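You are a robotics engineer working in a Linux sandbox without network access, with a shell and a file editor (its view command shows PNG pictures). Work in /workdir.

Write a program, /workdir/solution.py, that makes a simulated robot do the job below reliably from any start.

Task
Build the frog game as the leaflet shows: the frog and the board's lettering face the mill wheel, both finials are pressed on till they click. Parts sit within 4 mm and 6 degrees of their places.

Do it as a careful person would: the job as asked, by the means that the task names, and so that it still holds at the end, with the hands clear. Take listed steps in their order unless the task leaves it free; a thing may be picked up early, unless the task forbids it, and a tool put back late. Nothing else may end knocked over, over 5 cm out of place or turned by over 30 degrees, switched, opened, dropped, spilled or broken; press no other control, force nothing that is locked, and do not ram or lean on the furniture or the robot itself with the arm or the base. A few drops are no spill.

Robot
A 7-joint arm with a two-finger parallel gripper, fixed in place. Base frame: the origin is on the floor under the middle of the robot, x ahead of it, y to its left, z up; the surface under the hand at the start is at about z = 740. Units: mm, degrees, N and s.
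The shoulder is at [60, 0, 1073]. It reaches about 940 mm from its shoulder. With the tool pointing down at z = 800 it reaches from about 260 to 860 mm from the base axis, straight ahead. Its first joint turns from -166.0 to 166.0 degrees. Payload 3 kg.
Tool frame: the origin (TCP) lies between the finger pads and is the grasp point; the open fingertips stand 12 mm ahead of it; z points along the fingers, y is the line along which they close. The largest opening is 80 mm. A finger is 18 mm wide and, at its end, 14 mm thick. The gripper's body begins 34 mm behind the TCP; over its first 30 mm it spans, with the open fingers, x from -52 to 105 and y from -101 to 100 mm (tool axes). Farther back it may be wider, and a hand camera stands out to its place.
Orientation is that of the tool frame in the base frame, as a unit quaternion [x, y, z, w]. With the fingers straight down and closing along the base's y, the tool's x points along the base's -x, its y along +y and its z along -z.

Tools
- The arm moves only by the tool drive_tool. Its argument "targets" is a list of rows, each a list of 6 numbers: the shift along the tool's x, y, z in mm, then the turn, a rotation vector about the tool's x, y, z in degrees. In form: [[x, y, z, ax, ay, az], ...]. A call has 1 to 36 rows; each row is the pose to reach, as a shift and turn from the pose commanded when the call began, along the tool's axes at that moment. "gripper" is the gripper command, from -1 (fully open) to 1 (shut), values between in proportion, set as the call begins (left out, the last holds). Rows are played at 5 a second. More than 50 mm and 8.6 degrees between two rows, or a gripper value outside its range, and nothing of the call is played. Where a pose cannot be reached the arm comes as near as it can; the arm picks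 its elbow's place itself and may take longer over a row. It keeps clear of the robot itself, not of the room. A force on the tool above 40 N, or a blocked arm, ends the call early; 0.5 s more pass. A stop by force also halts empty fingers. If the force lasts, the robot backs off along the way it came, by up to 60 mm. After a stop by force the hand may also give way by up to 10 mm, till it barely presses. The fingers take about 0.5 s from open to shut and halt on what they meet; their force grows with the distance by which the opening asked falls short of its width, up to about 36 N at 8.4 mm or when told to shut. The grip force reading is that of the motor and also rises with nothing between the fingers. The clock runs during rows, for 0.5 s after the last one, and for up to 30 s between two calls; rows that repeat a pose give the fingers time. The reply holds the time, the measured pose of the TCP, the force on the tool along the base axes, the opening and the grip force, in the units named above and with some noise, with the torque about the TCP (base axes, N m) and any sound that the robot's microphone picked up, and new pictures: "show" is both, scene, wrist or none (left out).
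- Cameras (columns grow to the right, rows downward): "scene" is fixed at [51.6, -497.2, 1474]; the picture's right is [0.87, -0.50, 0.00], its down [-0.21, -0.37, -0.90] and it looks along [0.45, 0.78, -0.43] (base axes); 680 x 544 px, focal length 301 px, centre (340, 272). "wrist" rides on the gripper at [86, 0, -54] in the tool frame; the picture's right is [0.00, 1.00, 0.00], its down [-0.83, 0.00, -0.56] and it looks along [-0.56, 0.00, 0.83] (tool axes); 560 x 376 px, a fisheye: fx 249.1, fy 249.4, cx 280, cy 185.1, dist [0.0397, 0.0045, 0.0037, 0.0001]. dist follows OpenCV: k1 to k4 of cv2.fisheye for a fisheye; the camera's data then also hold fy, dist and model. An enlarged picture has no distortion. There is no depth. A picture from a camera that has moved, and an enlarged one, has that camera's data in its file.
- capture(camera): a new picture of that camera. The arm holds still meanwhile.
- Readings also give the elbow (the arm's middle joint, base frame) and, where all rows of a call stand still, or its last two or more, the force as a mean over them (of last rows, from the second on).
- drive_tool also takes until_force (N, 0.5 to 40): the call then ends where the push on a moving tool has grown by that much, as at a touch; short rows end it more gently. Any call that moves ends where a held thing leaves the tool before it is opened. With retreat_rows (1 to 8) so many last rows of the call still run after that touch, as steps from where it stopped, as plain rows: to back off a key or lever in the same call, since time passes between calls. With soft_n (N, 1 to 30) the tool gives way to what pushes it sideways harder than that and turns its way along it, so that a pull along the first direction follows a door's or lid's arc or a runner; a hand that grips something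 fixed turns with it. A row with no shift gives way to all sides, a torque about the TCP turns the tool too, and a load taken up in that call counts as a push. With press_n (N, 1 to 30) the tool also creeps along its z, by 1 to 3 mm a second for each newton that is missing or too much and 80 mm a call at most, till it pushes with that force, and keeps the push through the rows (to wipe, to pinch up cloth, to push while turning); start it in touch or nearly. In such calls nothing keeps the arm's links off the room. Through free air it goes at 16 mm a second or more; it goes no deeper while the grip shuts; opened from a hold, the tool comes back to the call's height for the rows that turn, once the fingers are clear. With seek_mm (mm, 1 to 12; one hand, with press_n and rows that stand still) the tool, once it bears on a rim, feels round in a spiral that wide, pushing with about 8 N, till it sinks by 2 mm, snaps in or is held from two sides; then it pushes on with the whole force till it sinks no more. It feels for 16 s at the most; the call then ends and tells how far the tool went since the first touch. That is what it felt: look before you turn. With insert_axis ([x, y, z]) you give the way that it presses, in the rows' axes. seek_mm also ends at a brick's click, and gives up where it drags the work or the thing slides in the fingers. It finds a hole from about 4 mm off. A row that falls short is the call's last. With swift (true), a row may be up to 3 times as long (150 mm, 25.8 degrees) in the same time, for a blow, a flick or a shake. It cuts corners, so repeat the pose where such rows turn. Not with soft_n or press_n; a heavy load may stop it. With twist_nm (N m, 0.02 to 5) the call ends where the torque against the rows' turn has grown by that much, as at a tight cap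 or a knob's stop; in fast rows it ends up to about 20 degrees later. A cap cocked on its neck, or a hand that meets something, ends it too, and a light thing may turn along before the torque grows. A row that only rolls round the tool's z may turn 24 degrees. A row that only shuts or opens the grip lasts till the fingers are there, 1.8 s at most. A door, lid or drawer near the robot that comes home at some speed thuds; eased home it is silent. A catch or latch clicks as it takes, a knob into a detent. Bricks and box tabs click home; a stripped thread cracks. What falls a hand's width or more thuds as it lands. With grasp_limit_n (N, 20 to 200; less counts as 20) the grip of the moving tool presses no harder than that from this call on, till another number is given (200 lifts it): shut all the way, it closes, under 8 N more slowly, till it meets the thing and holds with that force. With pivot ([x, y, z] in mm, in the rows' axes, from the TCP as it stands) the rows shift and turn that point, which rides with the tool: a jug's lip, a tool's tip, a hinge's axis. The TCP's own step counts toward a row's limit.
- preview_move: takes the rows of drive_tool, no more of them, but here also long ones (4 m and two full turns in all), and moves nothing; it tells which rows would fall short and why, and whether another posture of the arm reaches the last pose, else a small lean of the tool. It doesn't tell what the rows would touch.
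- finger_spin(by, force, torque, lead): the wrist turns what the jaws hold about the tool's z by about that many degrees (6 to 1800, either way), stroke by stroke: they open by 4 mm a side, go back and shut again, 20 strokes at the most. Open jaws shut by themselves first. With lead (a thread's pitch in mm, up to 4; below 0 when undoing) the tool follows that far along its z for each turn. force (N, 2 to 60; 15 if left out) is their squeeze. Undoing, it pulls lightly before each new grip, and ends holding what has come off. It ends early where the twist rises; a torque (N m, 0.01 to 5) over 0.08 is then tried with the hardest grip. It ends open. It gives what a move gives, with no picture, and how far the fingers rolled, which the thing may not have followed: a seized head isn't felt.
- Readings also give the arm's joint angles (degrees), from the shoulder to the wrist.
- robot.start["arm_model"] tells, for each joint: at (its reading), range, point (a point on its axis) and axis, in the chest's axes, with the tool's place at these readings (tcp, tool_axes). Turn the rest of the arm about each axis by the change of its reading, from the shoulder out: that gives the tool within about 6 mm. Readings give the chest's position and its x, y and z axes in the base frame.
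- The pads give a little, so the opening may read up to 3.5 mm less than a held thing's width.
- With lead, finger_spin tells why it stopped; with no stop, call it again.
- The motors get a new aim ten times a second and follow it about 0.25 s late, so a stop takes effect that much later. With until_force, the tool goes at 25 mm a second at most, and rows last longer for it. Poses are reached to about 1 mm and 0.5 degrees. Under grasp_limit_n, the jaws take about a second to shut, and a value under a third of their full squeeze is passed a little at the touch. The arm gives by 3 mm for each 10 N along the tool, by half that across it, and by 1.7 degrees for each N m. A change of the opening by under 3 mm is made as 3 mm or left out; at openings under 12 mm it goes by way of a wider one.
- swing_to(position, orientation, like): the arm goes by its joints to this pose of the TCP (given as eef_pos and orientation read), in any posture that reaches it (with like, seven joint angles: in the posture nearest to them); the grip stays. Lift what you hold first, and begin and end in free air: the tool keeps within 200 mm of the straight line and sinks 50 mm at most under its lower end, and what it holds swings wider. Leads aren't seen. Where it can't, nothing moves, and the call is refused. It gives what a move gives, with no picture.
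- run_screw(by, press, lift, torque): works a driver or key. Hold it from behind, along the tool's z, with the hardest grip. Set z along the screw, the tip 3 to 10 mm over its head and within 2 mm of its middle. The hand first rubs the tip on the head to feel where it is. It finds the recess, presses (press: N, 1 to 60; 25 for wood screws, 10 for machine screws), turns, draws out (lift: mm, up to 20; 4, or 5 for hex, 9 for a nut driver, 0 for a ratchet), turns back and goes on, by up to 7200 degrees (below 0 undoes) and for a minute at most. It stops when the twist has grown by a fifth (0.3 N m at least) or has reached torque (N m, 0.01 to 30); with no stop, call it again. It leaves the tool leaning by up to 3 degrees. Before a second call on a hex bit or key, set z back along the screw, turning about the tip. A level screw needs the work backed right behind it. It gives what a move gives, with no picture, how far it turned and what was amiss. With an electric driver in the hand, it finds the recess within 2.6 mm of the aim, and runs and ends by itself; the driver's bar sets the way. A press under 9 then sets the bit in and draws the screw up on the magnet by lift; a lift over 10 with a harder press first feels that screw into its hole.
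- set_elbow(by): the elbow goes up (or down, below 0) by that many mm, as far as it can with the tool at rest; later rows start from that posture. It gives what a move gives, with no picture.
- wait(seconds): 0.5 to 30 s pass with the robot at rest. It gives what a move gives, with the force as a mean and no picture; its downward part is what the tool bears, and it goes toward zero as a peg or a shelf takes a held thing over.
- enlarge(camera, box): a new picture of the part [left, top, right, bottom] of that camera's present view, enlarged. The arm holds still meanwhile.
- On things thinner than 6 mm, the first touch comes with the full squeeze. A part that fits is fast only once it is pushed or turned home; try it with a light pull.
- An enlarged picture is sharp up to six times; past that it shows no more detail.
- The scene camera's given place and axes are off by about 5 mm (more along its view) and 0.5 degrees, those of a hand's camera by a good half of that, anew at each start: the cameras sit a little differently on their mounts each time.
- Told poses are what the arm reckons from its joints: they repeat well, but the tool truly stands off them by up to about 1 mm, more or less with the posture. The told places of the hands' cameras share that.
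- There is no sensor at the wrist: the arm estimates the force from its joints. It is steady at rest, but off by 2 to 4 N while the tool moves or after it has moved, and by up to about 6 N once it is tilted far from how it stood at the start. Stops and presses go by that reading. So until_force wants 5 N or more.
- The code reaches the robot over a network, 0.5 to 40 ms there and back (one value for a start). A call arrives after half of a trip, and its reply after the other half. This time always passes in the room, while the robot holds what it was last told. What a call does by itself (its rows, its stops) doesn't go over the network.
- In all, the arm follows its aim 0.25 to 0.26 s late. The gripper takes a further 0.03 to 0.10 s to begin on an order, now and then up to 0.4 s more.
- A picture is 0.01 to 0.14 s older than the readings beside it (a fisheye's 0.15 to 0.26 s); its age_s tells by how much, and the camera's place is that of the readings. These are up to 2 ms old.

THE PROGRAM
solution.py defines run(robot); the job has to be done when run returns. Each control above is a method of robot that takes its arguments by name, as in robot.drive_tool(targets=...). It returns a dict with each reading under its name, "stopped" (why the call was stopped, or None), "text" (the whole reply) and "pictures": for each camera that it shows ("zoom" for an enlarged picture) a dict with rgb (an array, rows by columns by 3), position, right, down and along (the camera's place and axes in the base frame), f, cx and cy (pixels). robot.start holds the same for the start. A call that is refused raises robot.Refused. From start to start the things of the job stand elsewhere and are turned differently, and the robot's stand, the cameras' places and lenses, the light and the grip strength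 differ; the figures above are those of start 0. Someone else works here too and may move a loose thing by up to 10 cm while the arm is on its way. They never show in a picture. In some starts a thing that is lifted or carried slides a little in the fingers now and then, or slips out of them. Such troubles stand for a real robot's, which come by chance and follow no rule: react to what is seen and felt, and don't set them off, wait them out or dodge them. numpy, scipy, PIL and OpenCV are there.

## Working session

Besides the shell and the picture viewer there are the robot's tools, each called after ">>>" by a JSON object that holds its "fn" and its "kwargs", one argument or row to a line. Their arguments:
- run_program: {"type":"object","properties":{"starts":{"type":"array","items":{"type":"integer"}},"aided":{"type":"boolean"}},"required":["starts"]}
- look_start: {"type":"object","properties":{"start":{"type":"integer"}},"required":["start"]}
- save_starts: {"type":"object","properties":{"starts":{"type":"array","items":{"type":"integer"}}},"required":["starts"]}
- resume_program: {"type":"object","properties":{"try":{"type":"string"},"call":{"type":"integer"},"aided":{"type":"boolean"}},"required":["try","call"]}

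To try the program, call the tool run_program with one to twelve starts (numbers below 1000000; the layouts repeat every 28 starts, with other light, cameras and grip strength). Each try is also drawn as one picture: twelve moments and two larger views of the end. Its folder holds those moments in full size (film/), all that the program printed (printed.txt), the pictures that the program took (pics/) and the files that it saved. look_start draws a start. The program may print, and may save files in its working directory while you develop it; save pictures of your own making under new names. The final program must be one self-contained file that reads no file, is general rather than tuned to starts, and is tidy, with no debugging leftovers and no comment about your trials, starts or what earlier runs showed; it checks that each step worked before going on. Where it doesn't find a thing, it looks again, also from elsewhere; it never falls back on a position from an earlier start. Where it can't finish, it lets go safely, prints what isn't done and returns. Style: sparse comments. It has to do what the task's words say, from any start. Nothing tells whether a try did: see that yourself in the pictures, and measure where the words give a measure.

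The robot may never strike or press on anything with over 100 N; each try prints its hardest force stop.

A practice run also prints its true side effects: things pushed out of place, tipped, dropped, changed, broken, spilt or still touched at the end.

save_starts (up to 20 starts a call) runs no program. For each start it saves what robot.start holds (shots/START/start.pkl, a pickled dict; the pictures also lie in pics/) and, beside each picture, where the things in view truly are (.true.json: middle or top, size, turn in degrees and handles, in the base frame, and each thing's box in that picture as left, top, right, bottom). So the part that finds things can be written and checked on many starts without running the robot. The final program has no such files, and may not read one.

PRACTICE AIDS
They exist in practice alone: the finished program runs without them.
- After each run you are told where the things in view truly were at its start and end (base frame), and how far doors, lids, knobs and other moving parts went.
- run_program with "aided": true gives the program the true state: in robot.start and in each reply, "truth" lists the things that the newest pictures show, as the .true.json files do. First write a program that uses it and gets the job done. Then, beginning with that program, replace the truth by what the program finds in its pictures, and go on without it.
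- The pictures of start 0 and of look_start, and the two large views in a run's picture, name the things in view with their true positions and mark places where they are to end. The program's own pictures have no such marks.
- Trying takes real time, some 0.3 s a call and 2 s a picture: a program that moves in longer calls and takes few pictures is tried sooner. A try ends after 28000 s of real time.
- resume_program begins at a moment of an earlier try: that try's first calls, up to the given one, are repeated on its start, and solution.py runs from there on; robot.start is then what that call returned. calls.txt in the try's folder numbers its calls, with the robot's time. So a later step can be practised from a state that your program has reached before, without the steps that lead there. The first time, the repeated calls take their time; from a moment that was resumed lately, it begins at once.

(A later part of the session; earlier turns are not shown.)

```bash
cd /workdir && ls && wc -l src/*.py dev/*.py && cat mk.sh && cat dev/x_drop.py && ls runs | tail -12
```

```text
dev
fv.sh
lb.sh
lg.sh
log.txt
mk.sh
mont.py
pics
runs
shots
solution.py
src
start0
v
   252 src/a_geometry.py
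   234 src/b_parts.py
   385 src/c_vision.py
    71 src/d_kinematics.py
    97 src/e_arm.py
   332 src/f_scene.py
   615 src/g_build.py
    49 dev/base0.py
    21 dev/col.py
    31 dev/colours.py
    27 dev/det.py
    17 dev/dr.py
    16 dev/ed.py
    19 dev/held.py
    25 dev/ld.py
    45 dev/m_more.py
    43 dev/m_parts.py
    30 dev/m_table.py
    66 dev/pl.py
    23 dev/rb.py
    11 dev/res.py
    66 dev/shape.py
    13 dev/st.py
    21 dev/t.py
    13 dev/t1.py
    15 dev/t2.py
     4 dev/t3.py
    19 dev/top.py
   106 dev/trace.py
    22 dev/tri.py
    15 dev/vm.py
    45 dev/x_collect.py
    19 dev/x_drop.py
    11 dev/x_side.py
  2778 total
#!/bin/bash
cd /workdir; cat src/[a-z]_*.py > solution.py
[ "$1" = final ] || cat dev/trace.py $@ >> solution.py
python3 -c "
import time;t=time.time()
exec(open('/workdir/solution.py').read());print('ok',round(time.time()-t,1))"


# forced drops, for practice only
_rng = None
_follow, _dropped = Arm.follow, []
def _f(self, poses, **o):
    global _rng
    _rng = _rng or np.random.default_rng(int(self.lens['rgb'].sum()))
    part = _S['b'] and _S['b'].scene.held()
    if part and [_sys._getframe(k).f_code.co_name for k in (1, 2)] == ['carry', 'line_up'] and part not in _dropped:
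        _dropped.append(part)
        if _rng.random() < DROP.get(part.name[:2], 0):
            k = int(_rng.integers(1, len(poses)))
            _follow(self, poses[:k]); _follow(self, poses[k:k + 2], gripper=float(max(-1, 1 - (self.gap + 10) / 40))); self.set_gap(0)
            _log('FORCED', part.name, k, len(poses))
            return True
    return _follow(self, poses, **o)
Arm.follow = _f
DROP = dict(fr=1, mi=.5, ho=.6, co=.6, fi=.4)
026_start56
026_start58
026_start59
026_start60
026_start61
026_start63
026_start64
026_start65
027_start67
027_start69
028_start67
028_start69
```

```bash
cd /workdir && cat src/a_geometry.py src/b_parts.py
```

```text
"""Builds the frog game. Lengths are in mm, angles in degrees, poses are 4x4 matrices."""
import itertools
import time
from contextlib import suppress
from dataclasses import dataclass, replace
from functools import lru_cache

import cv2
import numpy as np
from numpy.linalg import inv, norm
from scipy.ndimage import gaussian_filter, maximum_filter
from scipy.spatial import ConvexHull, KDTree
from scipy.spatial.transform import Rotation

# ---------------------------------------------------------------- geometry

EX, EY, EZ = np.eye(3)
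SAME = np.eye(4)


def shift(x=0.0, y=0.0, z=0.0):
    T = np.eye(4)
    T[:3, 3] = x, y, z
    return T


def twist(v):
    T = shift(*v[:3])
    T[:3, :3] = cv2.Rodrigues(np.radians(np.array(v[3:], float)))[0]
    return T


def untwist(T):
    return np.r_[T[:3, 3], Rotation.from_matrix(T[:3, :3]).as_rotvec(degrees=True)]


def rx(a):
    return twist([0, 0, 0, a, 0, 0])


def ry(a):
    return twist([0, 0, 0, 0, a, 0])


def rz(a):
    return twist([0, 0, 0, 0, 0, a])


def frame(origin, axes):
    T = shift(*origin)
    T[:3, :3] = axes
    return T


def apply(T, points):
    return np.asarray(points, float) @ T[:3, :3].T + T[:3, 3]


def unit(v):
    return v / np.maximum(norm(v, axis=-1, keepdims=True), 1e-9)


def heading(v):
    return np.degrees(np.arctan2(v[1], v[0]))


def angle(a, b):
    return np.degrees(np.arccos(np.clip(unit(a) @ unit(b), -1, 1)))


def apart(A, B):
    v = untwist(inv(A) @ B)
    return norm(v[:3]), norm(v[3:])


def onto(a, b):
    """The least turn that takes one direction to the other."""
    return twist([0, 0, 0, *(angle(a, b) * unit(np.cross(a, b)))])


def raised(T, height):
    return shift(z=height) @ T


def circle(radius, n=24):
    a = np.arange(n) * 2 * np.pi / n
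    return radius * np.c_[np.cos(a), np.sin(a), np.zeros(n)]


def along(a, b, spacing):
    n = max(1, int(round(norm(b - a) / spacing)))
    return a + np.outer((np.arange(n) + 0.5) / n, b - a)


def lattice(low, high, step):
    return np.stack(np.meshgrid(*(np.arange(a, b, step) for a, b in zip(low, high)), indexing="ij"), axis=-1)


class Solid:
    """A convex piece. One without a colour only hides and blocks other things."""

    def __init__(self, points, colour=None):
        hull = ConvexHull(np.asarray(points, float))
        self.colour = colour
        self.corners = hull.points[hull.vertices]
        self.planes = hull.equations[np.unique(hull.equations.round(4), axis=0, return_index=True)[1]]
        self.edges = []
        normals = hull.equations[:, :3]
        for i, neighbours in enumerate(hull.neighbors):
            for k, j in enumerate(neighbours):
                if j > i and normals[i] @ normals[j] < 0.99999:
                    a, b = hull.points[np.delete(hull.simplices[i], k)]
                    self.edges.append((a, b, normals[i], normals[j], normals[i] + normals[j], colour))


def box(xs, ys, zs, colour=None):
    return Solid(list(itertools.product(xs, ys, zs)), colour)


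def lathe(profile, colour=None, T=SAME, n=20):
    return Solid(apply(T, np.vstack([circle(r, n) + z * EZ for r, z in profile])), colour)


def prism(outline, axis, limits, colour=None):
    return Solid([np.insert(np.array(p, float), axis, v) for p in outline for v in limits], colour)


def ellipsoid(centre, radii, colour=None, pitch=0.0):
    a = np.radians(np.arange(0, 181, 30))
    T = shift(*centre) @ rx(pitch) @ np.diag([*radii, 1.0])
    return lathe(list(zip(np.sin(a), np.cos(a))), colour, T, 14)


def rim(loop, normal, colour):
    """Edges of a hole or a printed mark in a face of the given colour."""
    loop = np.asarray(loop, float)
    middle = loop.mean(0)
    return [(a, b, normal, normal, middle - (a + b) / 2, colour) for a, b in zip(loop, np.roll(loop, 1, 0))]


class Model:
    """A rigid thing made of convex pieces, with sample points along its edges."""

    def __init__(self, solids, rims=(), spacing=3.0):
        self.solids = solids
        self.corners = np.vstack([s.corners for s in solids])
        self.low, self.high = self.corners.min(0), self.corners.max(0)
        self.middle = (self.low + self.high) / 2
        self.radius = norm(self.corners - self.middle, axis=1).max()
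        self.hull = self.corners[ConvexHull(self.corners).vertices]
        edges = [e for s in solids for e in s.edges]
        wire = np.vstack([self.hull, self.corners, *(along(a, b, 4) for a, b, *_ in edges)])
        self.wire = wire[np.unique(np.floor(wire / 4), axis=0, return_index=True)[1]]
        rows = [(p, unit(b - a), n1, n2, unit(out), colour)
                for a, b, n1, n2, out, colour in edges + list(rims) if colour for p in along(a, b, spacing)]
        if rows:
            self.points, self.tangents, self.left, self.right, self.outward, self.colours = map(np.array, zip(*rows))
            bend = np.sum(self.left * self.right, axis=1)
            self.flat, self.sharp = bend > 0.99999, bend < 0.75

    def entry(self, eye, points):
        """How far along each segment from the eye to a point the thing begins; 1 where it isn't met."""
        rays = points - eye
        t = np.clip(rays @ (self.middle - eye) / np.sum(rays * rays, axis=1), 0, 1)
        near = np.flatnonzero(norm(eye + t[:, None] * rays - self.middle, axis=1) < self.radius)
        first = np.ones(len(points))
        for solid in self.solids if len(near) else []:
            rate = rays[near] @ solid.planes[:, :3].T + 1e-12
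            t = -(solid.planes[:, :3] @ eye + solid.planes[:, 3]) / rate
            enter = np.where(rate < 0, t, 0).max(1)
            met = enter < np.minimum(np.where(rate > 0, t, 1).min(1), first[near])
            first[near[met]] = enter[met]
        return first

    def filling(self, step):
        """Points on a lattice inside the thing."""
        points = lattice(self.low + 0.4, self.high, step).reshape(-1, 3)
        inside = [(points @ s.planes[:, :3].T + s.planes[:, 3]).max(1) < 0 for s in self.solids]
        return points[np.any(inside, axis=0)]

    def headroom(self, points, up, margin):
        """How far each point has to go up to be over the thing by the margin; below zero where it may sink."""
        rise = np.full(len(points), -np.inf)
        near = np.flatnonzero(norm(np.cross(points - self.middle, up), axis=1) < self.radius + margin)
        for solid in self.solids if len(near) else []:
            rate = solid.planes[:, :3] @ up + 1e-9
            t = (margin - points[near] @ solid.planes[:, :3].T - solid.planes[:, 3]) / rate
            leave = np.where(rate > 0, t, np.inf).min(1)
            rise[near] = np.where(np.where(rate < 0, t, -np.inf).max(1) < leave, np.maximum(rise[near], leave), rise[near])
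        return rise

    def clearance(self, points, limit):
        """A lower bound on the distance of the points from the thing, up to the limit."""
        points = points[np.all((points > self.low - limit) & (points < self.high + limit), axis=1)]
        for solid in self.solids if len(points) else []:
            limit = min(limit, (points @ solid.planes[:, :3].T + solid.planes[:, 3]).max(1).min())
        return limit


def joined(placed):
    return Model([Solid(apply(T, s.corners), s.colour) for model, T in placed for s in model.solids])


def distance(first, A, second, B, limit):
    """A lower bound on the distance between two placed models, up to the limit."""
    T = inv(A) @ B
    if norm(apply(T, second.middle) - first.middle) > first.radius + second.radius + limit:
        return limit
    return min(first.clearance(apply(T, second.wire), limit), second.clearance(apply(inv(T), first.wire), limit))


def bottom(model, T):
    return apply(T, model.hull)[:, 2].min()


def top(model, T):
    return apply(T, model.hull)[:, 2].max()


def resting(model, turn):
    """The pose in which the model, turned like that, lies on the plane z = 0 over the origin."""
    x, y, _ = apply(turn, model.middle)
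    return shift(-x, -y, -bottom(model, turn)) @ turn


def nearest_axis(v):
    return np.sign(v) * (np.arange(3) == abs(v).argmax())


def levelled(model, T, floor):
    """The nearest pose in which the model lies square on a floor at that height."""
    turn = onto(T[:3, :3] @ nearest_axis(T[2, :3]), EZ) @ T
    return shift(*apply(T, model.middle)[:2], floor) @ resting(model, turn)


def paced(poses, step):
    """Evenly spaced rows along a chain of poses."""
    rows, due = [], 0.0
    for A, B in zip(poses, poses[1:]):
        v = untwist(inv(A) @ B)
        length = max(norm(v[:3]) / step, norm(v[3:]) / 8, 1e-9)
        rows += [A @ twist(v * s / length) for s in np.arange(due, length)]
        due = (due - length) % 1
    return rows[1:] + [poses[-1]]


def line(start, end, step):
    v = untwist(inv(start) @ end)
    n = int(max(norm(v[:3]) / step, norm(v[3:]) / 8)) + 1
    return [start @ twist(v * (k + 1) / n) for k in range(n)]


# ---------------------------------------------------------------- the things

BENCH_Z = 740.0
DECK = 70.0
SIDES = (-1, 1)


def table_model():
    solids = [box((-150, 150), (-110, 110), (50, DECK), "green"), box((-149, 149), (-109, 109), (0, 50))]
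    rims = rim(circle(21) + [0, -54, DECK], EZ, "green")
    for s in SIDES:
        solids += [
            box((s * 124, s * 127.7), (-92, 70), (DECK, DECK + 8.7), "wood"),
            box((s * 136.8, s * 140.5), (-92, 70), (DECK, DECK + 8.7), "wood"),
            box((s * 124, s * 140.5), (-92, -86.2), (DECK, DECK + 8.7), "wood"),
            box((s * 24.7, s * 28.65), (3.3, 75.1), (DECK, DECK + 5.7), "wood"),
            box((-28.65, 28.65), (39.2 + s * 31.75, 39.2 + s * 35.9), (DECK, DECK + 5.7), "wood"),
            box((s * 25, s * 30), (-64, -44), (DECK, DECK + 19), "grey"),
            box((s * 33.7, s * 35.7), (-64, -44), (DECK, DECK + 29.7), "grey"),
        ]
        rims += rim(circle(16) + [s * 80, -54, DECK], EZ, "green") + rim(circle(21) + [s * 80, 40, DECK], EZ, "green")
        rims += rim(apply(shift(s * 132.1, 92.1, DECK) @ rz(45), circle(10.25, 4)), EZ, "green")
        for t in SIDES:
            prong = [(-54 + t * y, DECK + z) for y, z in ((3.4, 0), (10, 0), (10, 32), (7, 32), (3.4, 26))]
            solids.append(prism(prong, 0, (s * 25, s * 30), "grey"))
            rims += rim(circle(4.5, 16) + [s * 80 + t * 26, -54, DECK], EZ, "green")
    return Model(solids, rims, 4)


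def frog_model():
    plate = [(s * (24 - inset), t * (31 - inset), z) for s in SIDES for t in SIDES
             for inset, z in ((2, 0), (0, 2), (0, 12))]
    solids = [
        Solid(plate, "grey"),
        ellipsoid((0, 8, 27.4), (20, 20, 17.7), "lime"),
        ellipsoid((0, -4, 38), (17, 16, 17), "lime"),
        ellipsoid((0, -14.5, 47.5), (18, 17.5, 5.1), "lime", 7),
        ellipsoid((0, -9.1, 63.4), (18, 17.7, 5.4), "lime", -37),
        ellipsoid((0, -8.8, 53), (13.2, 14.7, 5), "red"),
    ]
    for s in SIDES:
        leg = np.vstack([circle(4.5, 10) + [s * 15.1, -24.6, 12], circle(4.5, 10) + [s * 17.1, -12, 32]])
        solids += [ellipsoid((s * 10.1, -0.8, 67.8), (5.6, 5.6, 5.6), "lime"),
                   ellipsoid((s * 14, 15, 19.7), (10, 10.3, 10.4), "lime"), Solid(leg, "lime")]
    return Model(solids, spacing=2.5)


def wheel_model():
    paddle = box((-19, 19), (-18.9, 18.9), (-1.4, 1.4)).corners
    return Model([*(Solid(apply(rx(s * 45), paddle), "yellow") for s in SIDES),
                  lathe([(2.9, -32.3), (2.9, 32.3)], "grey", ry(90))], spacing=2)


def hoop_model():
    rings = [apply(shift(z=36) @ ry(-a) @ shift(26.7), circle(3.9, 14)) for a in range(0, 181, 30)]
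    legs = [lathe([(2.5, 0), (3.9, 1.5), (3.9, 36)], "brass", shift(s * 26), 14) for s in SIDES]
    return Model(legs + [Solid(np.vstack(pair), "brass") for pair in zip(rings, rings[1:])], spacing=2)


def post_model():
    tenon = [(s * w, t * w, z) for s in SIDES for t in SIDES for w, z in ((5, 0), (7, 2), (7, 19))]
    solids = [Solid(tenon, "wood"), box((-6, 6), (-6, 6), (19, 114), "wood"),
              lathe([(4, 114), (4, 123), (3, 125)], "wood", n=16)]
    for s, t in itertools.product(SIDES, SIDES):
        solids.append(Solid([(s * x, t * y, z) for inner, z in ((4.4, 19), (4.4, 110), (5.8, 114))
                             for x in (inner, 11) for y in (inner, 11)], "wood"))
    return Model(solids, spacing=2)


def back_board_model():
    half = [(121, 0), (125.2, 5), (125.2, 90.5), (40, 114.5), (0, 118)]
    stripe = [(-95, -4, 40), (95, -4, 40), (95, -4, 48), (-95, -4, 48)]
    return Model([prism([(s * x, z) for s in SIDES for x, z in half], 1, (-4, 4), "green")], rim(stripe, -EY, "green"), 2)


def side_board_model():
    outline = [(82.5, 0), (85.5, 3), (85.5, 92), (55, 92), (-70, 44), (-85.5, 30), (-85.5, 3), (-82.5, 0)]
    return Model([prism(outline, 0, (-4, 4), "red")], spacing=2)


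def finial_model():
    ball = [(9, 12), (12, 16), (13.35, 19.3), (13.35, 24.2), (11.7, 30), (4.9, 35), (1, 35.7)]
    return Model([lathe(profile, "red", n=32) for profile in ([(14, 0), (14, 5.1), (9, 7.1)], [(9, 7), (9, 12)], ball)],
                 rim(circle(4.9, 12), -EZ, "red"), 1.5)


def holder_model():
    return Model([box((-90, 90), (-55, 55), (0, 21.6), "brown")], spacing=4)


def rack_model():
    blocks = [box((x + s * 5, x + s * 13), (y - 10, y + 10), (8, 26)) for x in (-52, 0, 52) for s in SIDES for y in (-55, 55)]
    return Model([box((-70, 70), (-80, 80), (0, 8), "brown"), *blocks], spacing=4)


def leaflet_model():
    sheet = prism([(-95.5, 4), (60, 266), (61, 265), (-94.5, 3)], 0, (-210.5, 210.5), "paper")
    return Model([sheet, prism([(-93, 0), (-93, 3), (61, 263), (96, 0)], 0, (-209.5, 209.5))], spacing=8)


@lru_cache(maxsize=None)
def gripper_model(gap):
    solids = [prism([(s * x, z) for s in SIDES for x, z in ((23, -35), (33, -85), (33, -100))], 1, (-101, 101))]
    for s in SIDES:
        for outline in (((0, 12), (14, 12), (14, -10), (0, -10)), ((8, -10), (15, -10), (28, -26), (28, -36), (12, -36))):
            solids.append(prism([(s * (gap / 2 + y), z) for y, z in outline], 0, (-9.2, 9.2)))
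    return Model(solids)


@lru_cache(maxsize=None)
def hand_model(gap):
    camera = prism([(66, -60), (100, -39), (106, -44), (116, -66), (65, -115), (30, -115)], 1, (-17, 17))
    return Model([*gripper_model(gap).solids, camera, box((-53, -28), (-28, 28), (-48, -112)),
                  box((-38, 38), (-94, 94), (-100, -155)), lathe([(47, -104), (50, -175), (56, -295)], n=12)])


ROD = Model([lathe([(1, 0), (1, 1)], n=10)])
DOWN = ry(180)
EIGHT_WAYS = tuple(rz(a) for a in range(0, 360, 45))


@dataclass
class Grip:
    pose: np.ndarray  # of the tool, in the part's frame
    width: float
    cost: float = 0.0
    lean: np.ndarray = None  # how closing the fingers tips the part in its slot
    opening: float = 0.0
    by_tips: bool = False

    def at(self, pose):
        return pose @ self.lean @ self.pose


def grips(width, points, azimuths, tilts, rolls=(0,), leans=(0,), back=0, cost=0.0, play=14):
    """All mixes of the choices, each angle either way; upright ones at the first point cost least."""
    found = []
    azimuths = sorted({(s * a + b) % 360 for s in SIDES for a in azimuths for b in (0, 180)})
    both = [sorted({s * v for v in values for s in SIDES}) for values in (tilts, rolls, leans)]
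    for point, azimuth, tilt, roll, lean in itertools.product(points, azimuths, *both):
        pose = shift(*point) @ rz(azimuth) @ ry(tilt) @ rx(roll) @ shift(z=back) @ DOWN
        extra = norm(np.subtract(point, points[0])) / 100 + (abs(tilt) + abs(roll)) / 60 + abs(lean) / 2
        opening = min(width + play + 3 * abs(lean) + abs(roll) / 5, 80)
        found.append(Grip(pose, width, cost + extra, rz(azimuth) @ rx(lean) @ rz(-azimuth), opening))
    return found


def lying(turn, found):
    """Grips that are given for a part which is turned like that."""
    return [replace(g, pose=inv(turn) @ g.pose) for g in found]


UP_TO_55 = (0, 12, 24, 35, 45, 55)
ACROSS = (55, 70, 90, 110, 125)
ASLANT = (35, 39, 45, 50, *ACROSS, 138)
ALL_ROUND = (0, 12, 24, *ASLANT)

FROG_GRIPS = (grips(39.5, [(0, 0, 45)], [90], ALL_ROUND)
              + grips(40.5, [(0, 0, 45)], [70, 90], ALL_ROUND, (0, 14), cost=1.5, play=18)
              + grips(62, [(0, 0, 17)], [0], ASLANT, (0, 12), cost=2, play=18))
WHEEL_GRIPS = (grips(28, [(0, 0, 16.5)], [0], UP_TO_55, (0, 11))
               + grips(28, [(-8, 0, 16.5), (8, 0, 16.5)], [0], range(0, 31, 6), (0, 7, 14), cost=1.5)
               + grips(64.5, [(0, 0, 0)], [90, 78], UP_TO_55, (0, 11), cost=2))
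HOOP_GRIPS = (grips(7.5, [(0, 0, 62.5)], [0], (0, 10, 20, 30), (0, 14, 28), back=4)
              + grips(59.5, [(0, 0, 35)], [90], ASLANT, (0, 12), back=3, cost=3, play=12)
              + grips(7.5, [(-26, 0, 27), (26, 0, 27)], [90], ACROSS, back=3, cost=5)
              + [g for a in range(15, 180, 30) for g in lying(ry(a) @ shift(z=-36), grips(
                  8.5, [(25, 0, 0)], [90], ACROSS, back=3, cost=6))])
POST_GRIPS = (grips(22, [(0, 0, 97), (0, 0, 75), (0, 0, 50)], [0, 90], ALL_ROUND)
              + grips(22, [(0, 0, 97), (0, 0, 75), (0, 0, 50)], [0, 90], ALL_ROUND, cost=2, play=6)
              + grips(22, [(0, 0, 97), (0, 0, 75)], [0, 90], (35, 45, 55), back=9, cost=2))
BACK_GRIPS = grips(8, [(0, 0, 99), (-50, 0, 94), (50, 0, 94), (-95, 0, 83), (95, 0, 83)], [0], range(0, 41, 8), leans=(0, 4))
BACK_GRIPS += grips(8, [(-105, 0, 76), (105, 0, 76)], [0], ASLANT[:5], cost=2)
BACK_RIM = grips(8, [(0, 0, 101), (0, 0, 16)] + [(s * x, 0, z) for x, z in ((55, 94), (109, 78), (109, 16), (55, 16)) for s in SIDES],
                 [0], range(0, 181, 15), cost=1)
SIDE_RIM = grips(8, [(0, 12, 60), (0, 68, 75), (0, -30, 44), (0, -68, 26), (0, -30, 16), (0, 20, 16), (0, 68, 16)],
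                 [90], range(0, 181, 15), cost=1)
SIDE_GRIPS = (grips(8, [(0, 12, 58), (0, 50, 73), (0, -25, 45), (0, -60, 33)], [90], range(0, 57, 8), leans=(0, 4))
              + [g for y, height in ((-30, 62), (-55, 52), (-15, 68))
                 for g in lying(rx(-90), grips(height, [(0, height / 2, -y)], [0], ASLANT, (0, 14), back=3, cost=3, play=12))])
FINIAL_GRIPS = (grips(26.5, [(0, 0, 22)], range(0, 91, 30), ALL_ROUND)
                + lying(ry(90), grips(26.5, [(22, 0, 0)], [0, 12], UP_TO_55, (0, 12), cost=2.5, play=18))
                + [g for back in (0, 5) for g in lying(ry(90), grips(
                    36, [(15, 0, 0)], range(30, 91, 15), UP_TO_55, (0, 12), back=back, cost=3.5 + back / 2, play=18))])


@dataclass
class Kind:
    name: str
    model: Model
    patch: tuple  # colour, width and height of what catches the eye, and how far off the middle that may be
    lies: tuple = (SAME,)  # the ways it can lie, the usual one first
    grips: list = ()
    alike: tuple = (SAME,)  # turns that leave it the same in its seat
    same: tuple = (SAME,)  # turns that can't be seen
    stands: tuple = ()  # the ways it can be put down on the bench
    rim: list = ()  # grips all round a board, for when it has fallen

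    def usual(self, pose):
        """Of the poses that look the same, the one nearest to the usual way of lying."""
        return pose @ max(self.same, key=lambda turn: pose[2, :3] @ turn[:3, :3] @ self.lies[0][2, :3])

    def righting_grips(self, pose):
        """Grips on a leaning board that tip it up about its lower edge as the fingers close."""
        normal = pose[:3, np.argmin(self.model.high - self.model.low)]
        normal, foot = normal * np.sign(normal[2]), shift(*min(apply(pose, self.model.hull), key=lambda p: p[2]))
        slant, found = 90 - angle(normal, EZ), []
        for lean in np.arange(0, min(slant + 1, 45), 11):
            tip = inv(pose) @ foot @ twist([0, 0, 0, *(lean * unit(np.cross(EZ, normal)))]) @ inv(foot) @ pose
            for grip in self.rim:
                aside = abs((inv(tip @ grip.pose) @ grip.pose)[1, 3])
                opening = 24 + 2 * aside + 0.7 * max(lean, slant - lean)
                found += [replace(grip, lean=tip, opening=min(opening, 80), cost=3 + lean / 11)] * int(opening < 100)
        return found


TABLE = Kind("game table", table_model(), ("green", 200, DECK, 50))
RACK = Kind("board rack", rack_model(), ("red", 90, 50, 80))
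HOLDER = Kind("post holder", holder_model(), ("brass", 30, 65, 80))
LEAFLET = Kind("leaflet", leaflet_model(), ("paper", 250, 80, 200))
FROG = Kind("frog", frog_model(), ("lime", 45, 40, 24), (SAME,), FROG_GRIPS, stands=EIGHT_WAYS)
WHEEL = Kind("mill wheel", wheel_model(), ("yellow", 30, 18, 14), (SAME,), WHEEL_GRIPS,
             [rz(a) @ rx(b) for b in (0, -10, 10, -20, 20) for a in (0, 180)], [rx(a) for a in range(0, 360, 90)], EIGHT_WAYS[:4])
HOOP = Kind("hoop", hoop_model(), ("brass", 40, 4, 36), (rx(90),), HOOP_GRIPS, (SAME, rz(180)),
            stands=[*(T @ rx(90) for T in EIGHT_WAYS), *EIGHT_WAYS[:4]])
POST = Kind("corner post", post_model(), ("wood", 40, 11, 60), (ry(90), SAME), POST_GRIPS, EIGHT_WAYS[::2],
            stands=[T @ ry(90) for T in EIGHT_WAYS])
BACK = Kind("back board", back_board_model(), ("green", 110, 8, 70), (rx(90), rx(-90)), BACK_GRIPS,
            stands=EIGHT_WAYS, rim=BACK_RIM)
SIDE = Kind("side board", side_board_model(), ("red", 70, 8, 50), (ry(90), ry(-90)), SIDE_GRIPS,
            stands=[T @ ry(a) for T in EIGHT_WAYS for a in (0, 90, -90)], rim=SIDE_RIM)
FINIAL = Kind("finial", finial_model(), ("red", 27, 14, 14), (ry(90), SAME), FINIAL_GRIPS, [rz(a) for a in range(0, 360, 15)],
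              [rz(a) for a in range(360)], (SAME, *(T @ ry(90) for T in EIGHT_WAYS)))
```

```bash
cd /workdir && cat src/c_vision.py
```

```text
# ---------------------------------------------------------------- seeing

# Each colour is a convex patch in the plane of log(red / green) and log(green / blue).
COLOURS = {name: ConvexHull(np.multiply(patch, (1, 0.6))).equations.tolist() for name, patch in {
    "green": [(-1.6, -0.1), (-0.05, -0.1), (-0.02, 0.7), (-1.6, 0.7)],
    "lime": [(-1.0, 0.6), (-0.04, 0.45), (-0.04, 3.0), (-1.0, 3.0)],
    "red": [(0.2, -0.4), (3.0, -0.4), (3.0, 0.7), (0.72, 0.7)],
    "yellow": [(-0.08, 0.3), (0.5, 0.95), (0.5, 4.0), (-0.08, 4.0)],
    "brass": [(-0.28, 0.6), (0.1, 0.55), (0.9, 1.15), (0.9, 4.0), (-0.28, 4.0)],
    "wood": [(0.05, 0.3), (0.5, 0.3), (0.75, 1.2), (0.1, 1.2)],
    "brown": [(0.18, 0.1), (0.9, 0.1), (0.9, 1.1), (0.18, 1.1)],
    "grey": [(-0.12, -0.3), (0.22, -0.3), (0.22, 0.6), (-0.12, 0.6)],
    "paper": [(-0.08, -0.08), (0.18, -0.08), (0.18, 0.32), (-0.08, 0.32)],
}.items()}
LEVEL, FREE = (8, 8, 0.5, 0.1, 0.1, 10), (8, 8, 8, 12, 12, 12)
FAINT, SEEN, SURE = 0.22, 0.3, 0.42


def likeness(rgb, colour):
    logs = np.log(rgb + np.float32(4))
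    a, b = logs[..., 0] - logs[..., 1], 0.6 * (logs[..., 1] - logs[..., 2])
    outside = np.max([u * a + v * b + w for u, v, w in COLOURS[colour]], axis=0)
    return np.clip(0.5 - outside / 0.16, 0, 1)


def bounding(inner, outer, colours):
    """How far rows of samples inside an edge have their colour, and how far it ends at the edge."""
    own, ends = np.zeros((2, *inner.shape[:2]), np.float32)
    for colour in set(colours):
        rows = colours == colour
        own[rows] = likeness(inner[rows], colour)
        if colour == "brown":
            ends[rows] = 1.2 * inner[rows, :, 1] < outer[rows, :, 1]
        else:
            ends[rows] = 1 - likeness(outer[rows], colour)
    return own, own * (0.35 + 0.65 * ends)


def camera_pose(picture):
    axes = np.array([picture["right"], picture["down"], picture["along"]]).T
    return frame(picture["position"], Rotation.from_matrix(axes).as_matrix())


def bent(lens, theta):
    return theta * np.polyval([*lens["dist"][::-1], 1], theta ** 2)


def to_pixels(lens, points):
    """Projects points given in the camera's frame."""
    xy, z = points[..., :2], points[..., 2:]
    if lens.get("model") == "fisheye":
        theta = np.minimum(np.arctan2(norm(xy, axis=-1, keepdims=True), z), 1.6)
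        flat = unit(xy) * bent(lens, theta)
    else:
        flat = xy / np.maximum(z, 1.0)
    return flat * [lens["f"], lens.get("fy", lens["f"])] + [lens["cx"] - 0.5, lens["cy"] - 0.5]


def sample(image, pixels):
    grid = pixels.astype(np.float32)
    return cv2.remap(image, grid[..., 0], grid[..., 1], cv2.INTER_LINEAR, borderMode=cv2.BORDER_REPLICATE)


class Camera:
    """Holds what is learnt about the error of a camera's mount."""

    def __init__(self):
        self.error, self.calibrated = SAME, False


class View:
    def __init__(self, picture, camera, screens=()):
        self.lens, self.camera, self.screens = picture, camera, list(screens)
        self.told = camera_pose(picture)
        self.size = np.array(picture["rgb"].shape[1::-1])
        self.rgb = cv2.GaussianBlur(picture["rgb"].astype(np.float32), (0, 0), 0.7)

    @property
    def pose(self):
        return self.told @ self.camera.error

    def project(self, points):
        return to_pixels(self.lens, apply(inv(self.pose), points))

    def shows(self, points, screens=(), border=4):
        pixels = self.project(points)
        seen = np.all((pixels > border) & (pixels < self.size - 1 - border), axis=1)
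        for model, T in [*self.screens, *screens]:
            seen[seen] = model.entry(apply(inv(T), self.pose[:3, 3]), apply(inv(T), points[seen])) == 1
        return seen

    def surface(self, screens):
        """For each pixel of a fisheye view, the point seen there on the placed models or the bench."""
        lens, eye, theta = self.lens, self.pose[:3, 3], np.linspace(0, 1.6, 200)
        pixels = np.dstack(np.meshgrid(*(np.arange(1, n, 2) for n in self.size)))
        flat = (pixels.reshape(-1, 2) - [lens["cx"], lens["cy"]]) / [lens["f"], lens["fy"]]
        theta = np.interp(norm(flat, axis=1, keepdims=True), bent(lens, theta), theta)
        rays = np.c_[unit(flat) * np.sin(theta), np.cos(theta)] @ self.pose[:3, :3].T
        rays *= (eye[2] - BENCH_Z) / np.maximum(-rays[:, 2:], 0.1)
        first = np.min([model.entry(apply(inv(T), eye), apply(inv(T), eye + rays))
                        for model, T in [*self.screens, *screens]], axis=0)
        return cv2.resize((eye + first[:, None] * rays).reshape(*pixels.shape[:2], 3), self.size)


def visible_edges(model, T, view, screens=()):
    """Indices of the edge samples in sight, and which of them bound a colour."""
    eye = apply(inv(T), view.pose[:3, 3])
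    sight = unit(eye - model.points)
    left, right = np.sum(model.left * sight, axis=1), np.sum(model.right * sight, axis=1)
    front = np.minimum(left, right) > 0.12
    outline = (left * right < 0) | (front & model.flat)
    index = np.flatnonzero((outline | front & model.sharp) & (abs(np.sum(model.tangents * sight, axis=1)) < 0.95))
    probes = model.points[index] + 0.15 * model.outward[index] + 0.6 * sight[index]
    index = index[view.shows(apply(T, probes), [(model, T), *screens])]
    return index, outline[index]


def edge_frames(model, T, view, index):
    """Pixels, tangents, outward normals and pixels per mm of edge samples."""
    points = model.points[index]
    pixels, ahead, outside = (view.project(apply(T, points + 0.1 * step))
                              for step in (0, model.tangents[index], model.outward[index]))
    tangents = unit(ahead - pixels)
    normals = tangents[:, ::-1] * [1, -1]
    normals *= np.where(np.sum(normals * (outside - pixels), axis=1) < 0, -1, 1)[:, None]
    return pixels, tangents, normals, view.lens["f"] / apply(inv(view.pose) @ T, points)[:, 2]


@dataclass
class Matches:
    view: View
    points: np.ndarray
    normals: np.ndarray
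    pixels: np.ndarray
    weights: np.ndarray
    outline: np.ndarray
    coloured: np.ndarray
    scale: np.ndarray

    def misfit(self, camera_from_thing):
        pixels = to_pixels(self.view.lens, apply(camera_from_thing, self.points))
        return np.sum((pixels - self.pixels) * self.normals, axis=1) / self.scale


def match_edges(model, T, view, screens, reach):
    """Looks for the picture's edge within reach of each visible edge sample."""
    index, outline = visible_edges(model, T, view, screens)
    if len(index) < 5:
        return None
    pixels, tangents, normals, scale = edge_frames(model, T, view, index)
    span = np.maximum(reach * scale, 1.5)[:, None]
    inset = int(np.clip(0.9 * np.median(scale), 3, 8))
    n = int(min(np.median(span), 60)) + inset + 2
    steps = np.arange(-n, n + 1.0)
    line = pixels[:, None] + steps[:, None] * normals[:, None]
    strip = sum(sample(view.rgb, line + k * tangents[:, None]) for k in (-1.5, 0, 1.5)) / 3
    slope = norm(np.gradient(strip, axis=1), axis=2)
    inner, bounded = bounding(np.roll(strip, inset, axis=1), np.roll(strip, -inset, axis=1), model.colours[index])
    contrast = slope / (slope + 2 + 0.03 * strip.mean(2))
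    peaks = (slope >= np.roll(slope, 1, axis=1)) & (slope > np.roll(slope, -1, axis=1)) & (contrast > 0.25)
    merit = contrast * np.where(outline[:, None], 0.15 + 0.85 * bounded, 0.1 + 0.2 * inner)
    score = merit * peaks * np.exp(-(steps / span) ** 2) * (abs(steps) < np.minimum(n - inset + 1, 1.5 * span))
    rows, best = np.arange(len(index)), score.argmax(1).clip(1, 2 * n - 1)
    before, at, after = (slope[rows, best + k] for k in (-1, 0, 1))
    offset = steps[best] + np.clip(0.5 * (after - before) / np.maximum(2 * at - before - after, 1e-6), -0.5, 0.5)
    weights = merit[rows, best] * (score[rows, best] > 0)
    return Matches(view, model.points[index], normals, pixels + offset[:, None] * normals, weights, outline,
                   inner[rows, best], scale)


def solve(misfit, x, sigma, weights, width, rounds=3):
    """Robust Gauss-Newton steps with a Gaussian prior about zero."""
    for _ in range(rounds):
        r = misfit(x)
        J = np.array([misfit(x + d) - r for d in 1e-3 * np.eye(len(x))]).T / 1e-3
        w = weights / (1 + (r / width) ** 2) ** 2 / (2 * width) ** 2
        H = J.T @ (J * w[:, None]) + np.diag(sigma ** -2.0)
        x = x - np.linalg.solve(H, J.T @ (w * r) + x / sigma ** 2)
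    return x


@dataclass
class Fit:
    pose: np.ndarray
    quality: float = 0.0  # the share of the outline that was found, in the right colour
    count: int = 0
    merit: float = 0.0  # a finer score, for choosing between fits

    @property
    def evidence(self):
        return self.count * max(self.merit - 0.15, 0.01)


def fit(model, guess, views, sigma, screens=(), pivot=None, reaches=(5, 3, 1.5, 0.8, 0.6)):
    """Moves the model onto the edges in the views. Sigma is the prior, in the pivot's frame."""
    pivot = shift(*apply(guess, model.middle)) if pivot is None else pivot
    local, x = inv(pivot) @ guess, np.zeros(6)
    for reach in reaches:
        found = [m for v in views if (m := match_edges(model, pivot @ twist(x) @ local, v, screens, reach))]
        if not found:
            return Fit(guess)
        cameras = [inv(m.view.pose) @ pivot for m in found]

        def misfit(x):
            return np.concatenate([m.misfit(C @ twist(x) @ local) for m, C in zip(found, cameras)])

        weights, outline, coloured, scale = (np.concatenate([getattr(m, name) for m in found])
                                             for name in ("weights", "outline", "coloured", "scale"))
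        x = solve(misfit, x, np.array(sigma, float), weights, np.maximum(0.5 * reach, 0.7 / scale))
    off = abs(misfit(x)) / np.maximum(0.6, 1.2 / scale)
    good, merit, count = (off < 1) & (weights > 0) & (coloured > 0.3), np.sqrt(weights) / (1 + 4 * off ** 2), outline.sum()
    return Fit(pivot @ twist(x) @ local, good[outline].sum() / (count + 3), count, merit[outline].sum() / (count + 3))


def calibrate(camera, model, T, views, screens=()):
    """Finds the error of the camera's mount from views of one thing from several sides."""
    sigma = np.r_[3, 3, 3, 0.4, 0.4, 0.4, 20, 20, 0.7, 0.05, 0.05, 5, [0.15, 0.15, 0.15, 0.02, 0.02, 0.02] * len(views)]
    x = np.r_[untwist(camera.error), np.zeros(len(sigma) - 6)]
    found = []
    for view in views:
        rough = rank(model, [raised(T, h) for h in (-6, 0, 6)], grid(25, 2), [view], screens, 2)[0][1]
        own = fit(model, rough, [view], (8, 8, 8, 1, 1, 2), screens)
        found.append(match_edges(model, own.pose, view, screens, 0.8))

    def misfit(x):
        return np.concatenate([m.misfit(inv(m.view.told @ twist(x[:6]) @ twist(wobble)) @ T @ twist(x[6:12]))
                               for m, wobble in zip(found, x[12:].reshape(-1, 6))])

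    for width in (8, 2, 0.6, 0.3):
        weights = np.concatenate([m.weights for m in found]) * (width / 0.3) ** 2
        x = solve(misfit, x, sigma, weights, width, 2)
    camera.error = twist(x[:6])
    return T @ twist(x[6:12]), abs(x[12:] / sigma[12:]).max()


def align(view, model, T, screens, sigma, guess=None):
    """Corrects the view's camera so that it shows the model where that is known to be."""
    found = fit(model, T if guess is None else guess, [view], sigma, screens, view.pose)
    if found.merit > SEEN and found.count > 60:
        view.camera.error = inv(view.told) @ T @ inv(found.pose) @ view.pose
    return found.merit > SEEN and found.count > 60


def grid(radius, step):
    ticks = np.arange(-(radius // step), radius // step + 1) * step
    return np.array([(x, y, 0.0) for x in ticks for y in ticks if np.hypot(x, y) <= radius])


def rank(model, poses, offsets, views, screens, step):
    """Slides each pose over the offsets to where its outline best bounds its colours; best first."""
    ranked = []
    for T in poses:
        total, count = np.zeros(len(offsets)), 12
        for view in views:
            index, outline = visible_edges(model, T, view, screens)
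            index = index[outline][::1 + outline.sum() // 130]
            if len(index) < 5:
                continue
            _, _, normals, scale = edge_frames(model, T, view, index)
            pixels = view.project(apply(T, model.points[index])[:, None] + offsets)
            across = (normals * np.maximum(1.5, 0.6 * step * scale)[:, None])[:, None]
            inner, outer = sample(view.rgb, pixels - across), sample(view.rgb, pixels + across)
            change = norm(inner - outer, axis=2)
            merit = change / (change + 8 + 0.15 * inner.mean(2)) * (0.1 + bounding(inner, outer, model.colours[index])[1])
            total, count = total + merit.sum(0), count + len(index)
        ranked.append((total.max() / count, shift(*offsets[total.argmax()]) @ T))
    return sorted(ranked, key=lambda item: -item[0])


def blobs(view, colour, height, size, centre, radius, count, screens=()):
    """Places on a level plane where the view shows a patch of the colour about that wide."""
    step = max(3.0, size / 16)
    ticks = np.arange(-radius, radius, step)
    points = np.dstack([*np.meshgrid(centre[0] + ticks, centre[1] + ticks), np.full((len(ticks),) * 2, height)])
    pixels = view.project(points)
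    own = likeness(sample(view.rgb, pixels), colour) * np.all((pixels > 0) & (pixels < view.size), axis=2)
    own[own > 0] *= view.shows(points[own > 0] + 0.3 * (points[own > 0] - view.pose[:3, 3]), screens)
    n = int(size / step)
    response = cv2.blur(own, (n, n)) - cv2.blur(own, (3 * n, 3 * n))
    places = []
    while len(places) < count and response.max() > 0.06:
        places.append(points.reshape(-1, 3)[response.argmax()])
        response[norm(points - places[-1], axis=2) < size] = 0
    return places


def triangulate(model, T, views, sigma, screens):
    """Fits the model in all views, starting from a fit in the first that may be off in depth."""
    ray = unit(apply(T, model.middle) - views[0].pose[:3, 3])
    depths = np.outer([0] if sigma is LEVEL else range(-70, 40, 2), ray)
    return fit(model, rank(model, [T], depths, views, screens, 3)[0][1], views, sigma, screens, reaches=(8, 5, 3, 2, 1, 0.6))


def search(model, rests, radius, views, screens, sigma=LEVEL):
    """The best fit of the model within the radius of one of the poses, turned any way about the vertical."""
    step = np.clip(model.radius / 18, 2.5, 10)
    yaws = np.linspace(0, 360, 4 * int(np.clip(0.7 * model.radius / step, 4, 12)), endpoint=False)
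    middles = [apply(T, model.middle) for T in rests]
    poses = [shift(*p) @ rz(a) @ shift(*-p) @ T for T, p in zip(rests, middles) for a in yaws]
    ranked = rank(model, poses, grid(radius, step), views[:1], screens, step)[:6 if sigma is LEVEL else 14]
    fits = [fit(model, T, views[:1], sigma, screens, reaches=(2 * step, 1.5 * step, step, 2, 1, 0.6)) for _, T in ranked]
    if views[1:]:
        fits = [triangulate(model, f.pose, views, sigma, screens) for f in fits]
    return max(fits, key=lambda f: f.evidence)


class Change:
    """Where a view shows something new in the model's colours, against an earlier one from the same place."""

    def __init__(self, model, view, screens, earlier, screens_then):
        surface, near = view.surface(screens), np.ones((3, 3), np.uint8)
        old, new = np.log(sample(earlier.rgb, earlier.project(surface)) + 10), np.log(view.rgb + 10)
        old += np.median(new - old, axis=(0, 1))
        old, new = (np.dstack([0.5 * logs.mean(2), np.diff(logs, axis=2)]) for logs in (old, new))
        excess = np.maximum(new - cv2.dilate(old, near), cv2.erode(old, near) - new) + abs(new - old)
        coloured = np.max([likeness(view.rgb, colour) for colour in set(model.colours)], axis=0)
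        self.view, self.depth = view, np.float32(norm(surface - view.pose[:3, 3], axis=2))
        self.fresh = np.float32(np.clip(excess.max(2) / 0.15 - 0.5, 0, 1) * (0.3 + 0.7 * coloured))
        moved = cv2.dilate(np.uint8(norm(surface - view.surface(screens_then), axis=2) > 4), near)
        self.fresh[moved > 0] = 0.45 * coloured[moved > 0]

    def votes(self, points):
        """For and against something new being at the points of a lattice."""
        pixels = self.view.project(points).reshape(len(points), -1, 2)
        seen = sample(self.depth, pixels).ravel() > norm(points - self.view.pose[:3, 3], axis=-1).ravel()
        seen &= np.all((pixels > 0) & (pixels < self.view.size - 1), axis=2).ravel()
        return ((sample(self.fresh, pixels).ravel() - 0.45) * seen).reshape(points.shape[:-1])


def novelties(model, changes, centre, radius, count):
    """The likeliest places of something new of the model's size."""
    points = lattice([*centre[:2] - radius, BENCH_Z + 4], [*centre[:2] + radius, BENCH_Z + 220], 7)
    votes = sum(change.votes(points) for change in changes)
    mass = gaussian_filter(np.maximum(votes - 0.5, 0) ** 2, model.radius / 21, mode="constant")
    for _ in range(count):
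        peak = points.reshape(-1, 3)[mass.argmax()]
        mass[norm(points - peak, axis=-1) < model.radius + 15] = 0
        yield peak


def fillings(model, changes, centre, count):
    """Distinct poses near the centre in which the model best fills what is new, best first."""
    step, reach = np.clip(model.radius / 20, 2, 5), 8 + 0.4 * model.radius
    extent = model.radius + reach + 3 * step
    votes = np.float32(sum(change.votes(lattice(centre - extent, centre + extent, step)) for change in changes))
    strides, votes = np.array(votes.strides) // 4, gaussian_filter(votes, 0.6).ravel()
    body = np.random.default_rng(0).permutation(model.filling(2))[:120] - model.middle
    offsets = lattice([-(reach // step)] * 3, [reach // step + 1] * 3, 1).reshape(-1, 3)
    offsets = offsets[(norm(offsets, axis=1) <= reach / step) & (offsets.sum(1) % 2 == 0)]
    found = []
    for turn in Rotation.random(int(40 * model.radius), 0).as_matrix():
        cells = np.rint((body @ turn.T + extent) / step) @ strides
        scores = votes[np.int32(offsets @ strides)[:, None] + np.int32(cells)].mean(1)
        T = frame(centre, turn) @ shift(*-model.middle)
        scores[bottom(model, T) + step * offsets[:, 2] < BENCH_Z - 2 * step] = -9
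        found.append((scores.max(), shift(*step * offsets[scores.argmax()]) @ T))
    poses = []
    for _, T in sorted(found, key=lambda item: -item[0]):
        if len(poses) < count and all(norm(T[:3, :3] - other[:3, :3]) > 0.35 for other in poses):
            poses.append(T)
    return poses


def best_of(model, poses, views, screens):
    """The best fit from these rough poses, tried again turned over, tipped and slid along."""
    step = np.clip(model.radius / 20, 2, 4)

    def fits(poses, offsets, count):
        return [fit(model, T, views, FREE, screens, reaches=(2.5 * step, 1.5 * step, step, 2, 1, 0.6))
                for _, T in rank(model, poses, offsets, views, screens, step)[:count]]

    near = lattice([-step, -step, -3 * step], [step + 1, step + 1, 2 * step + 1], step).reshape(-1, 3)
    best = max(fits(poses, near, 8), key=lambda f: f.evidence)
    for _ in range(5):
        flipped, tipped = ([best.pose @ shift(*model.middle) @ turn(a) @ shift(*-model.middle)
                            for turn in (rx, ry, rz) for a in angles] for angles in ((0, 180), (-40, -20, -8, 8, 20, 40)))
        slides = lattice([-7] * 3, [8] * 3, 1).reshape(-1, 3) * (model.high - model.low) / 21
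        slides = step * np.unique(np.rint(slides / step), axis=0) @ best.pose[:3, :3].T
        found = max(fits(flipped, slides, 6) + fits(tipped, near, 5), key=lambda f: f.evidence)
        if found.evidence < 1.02 * best.evidence:
            break
        best = found
    return best
```

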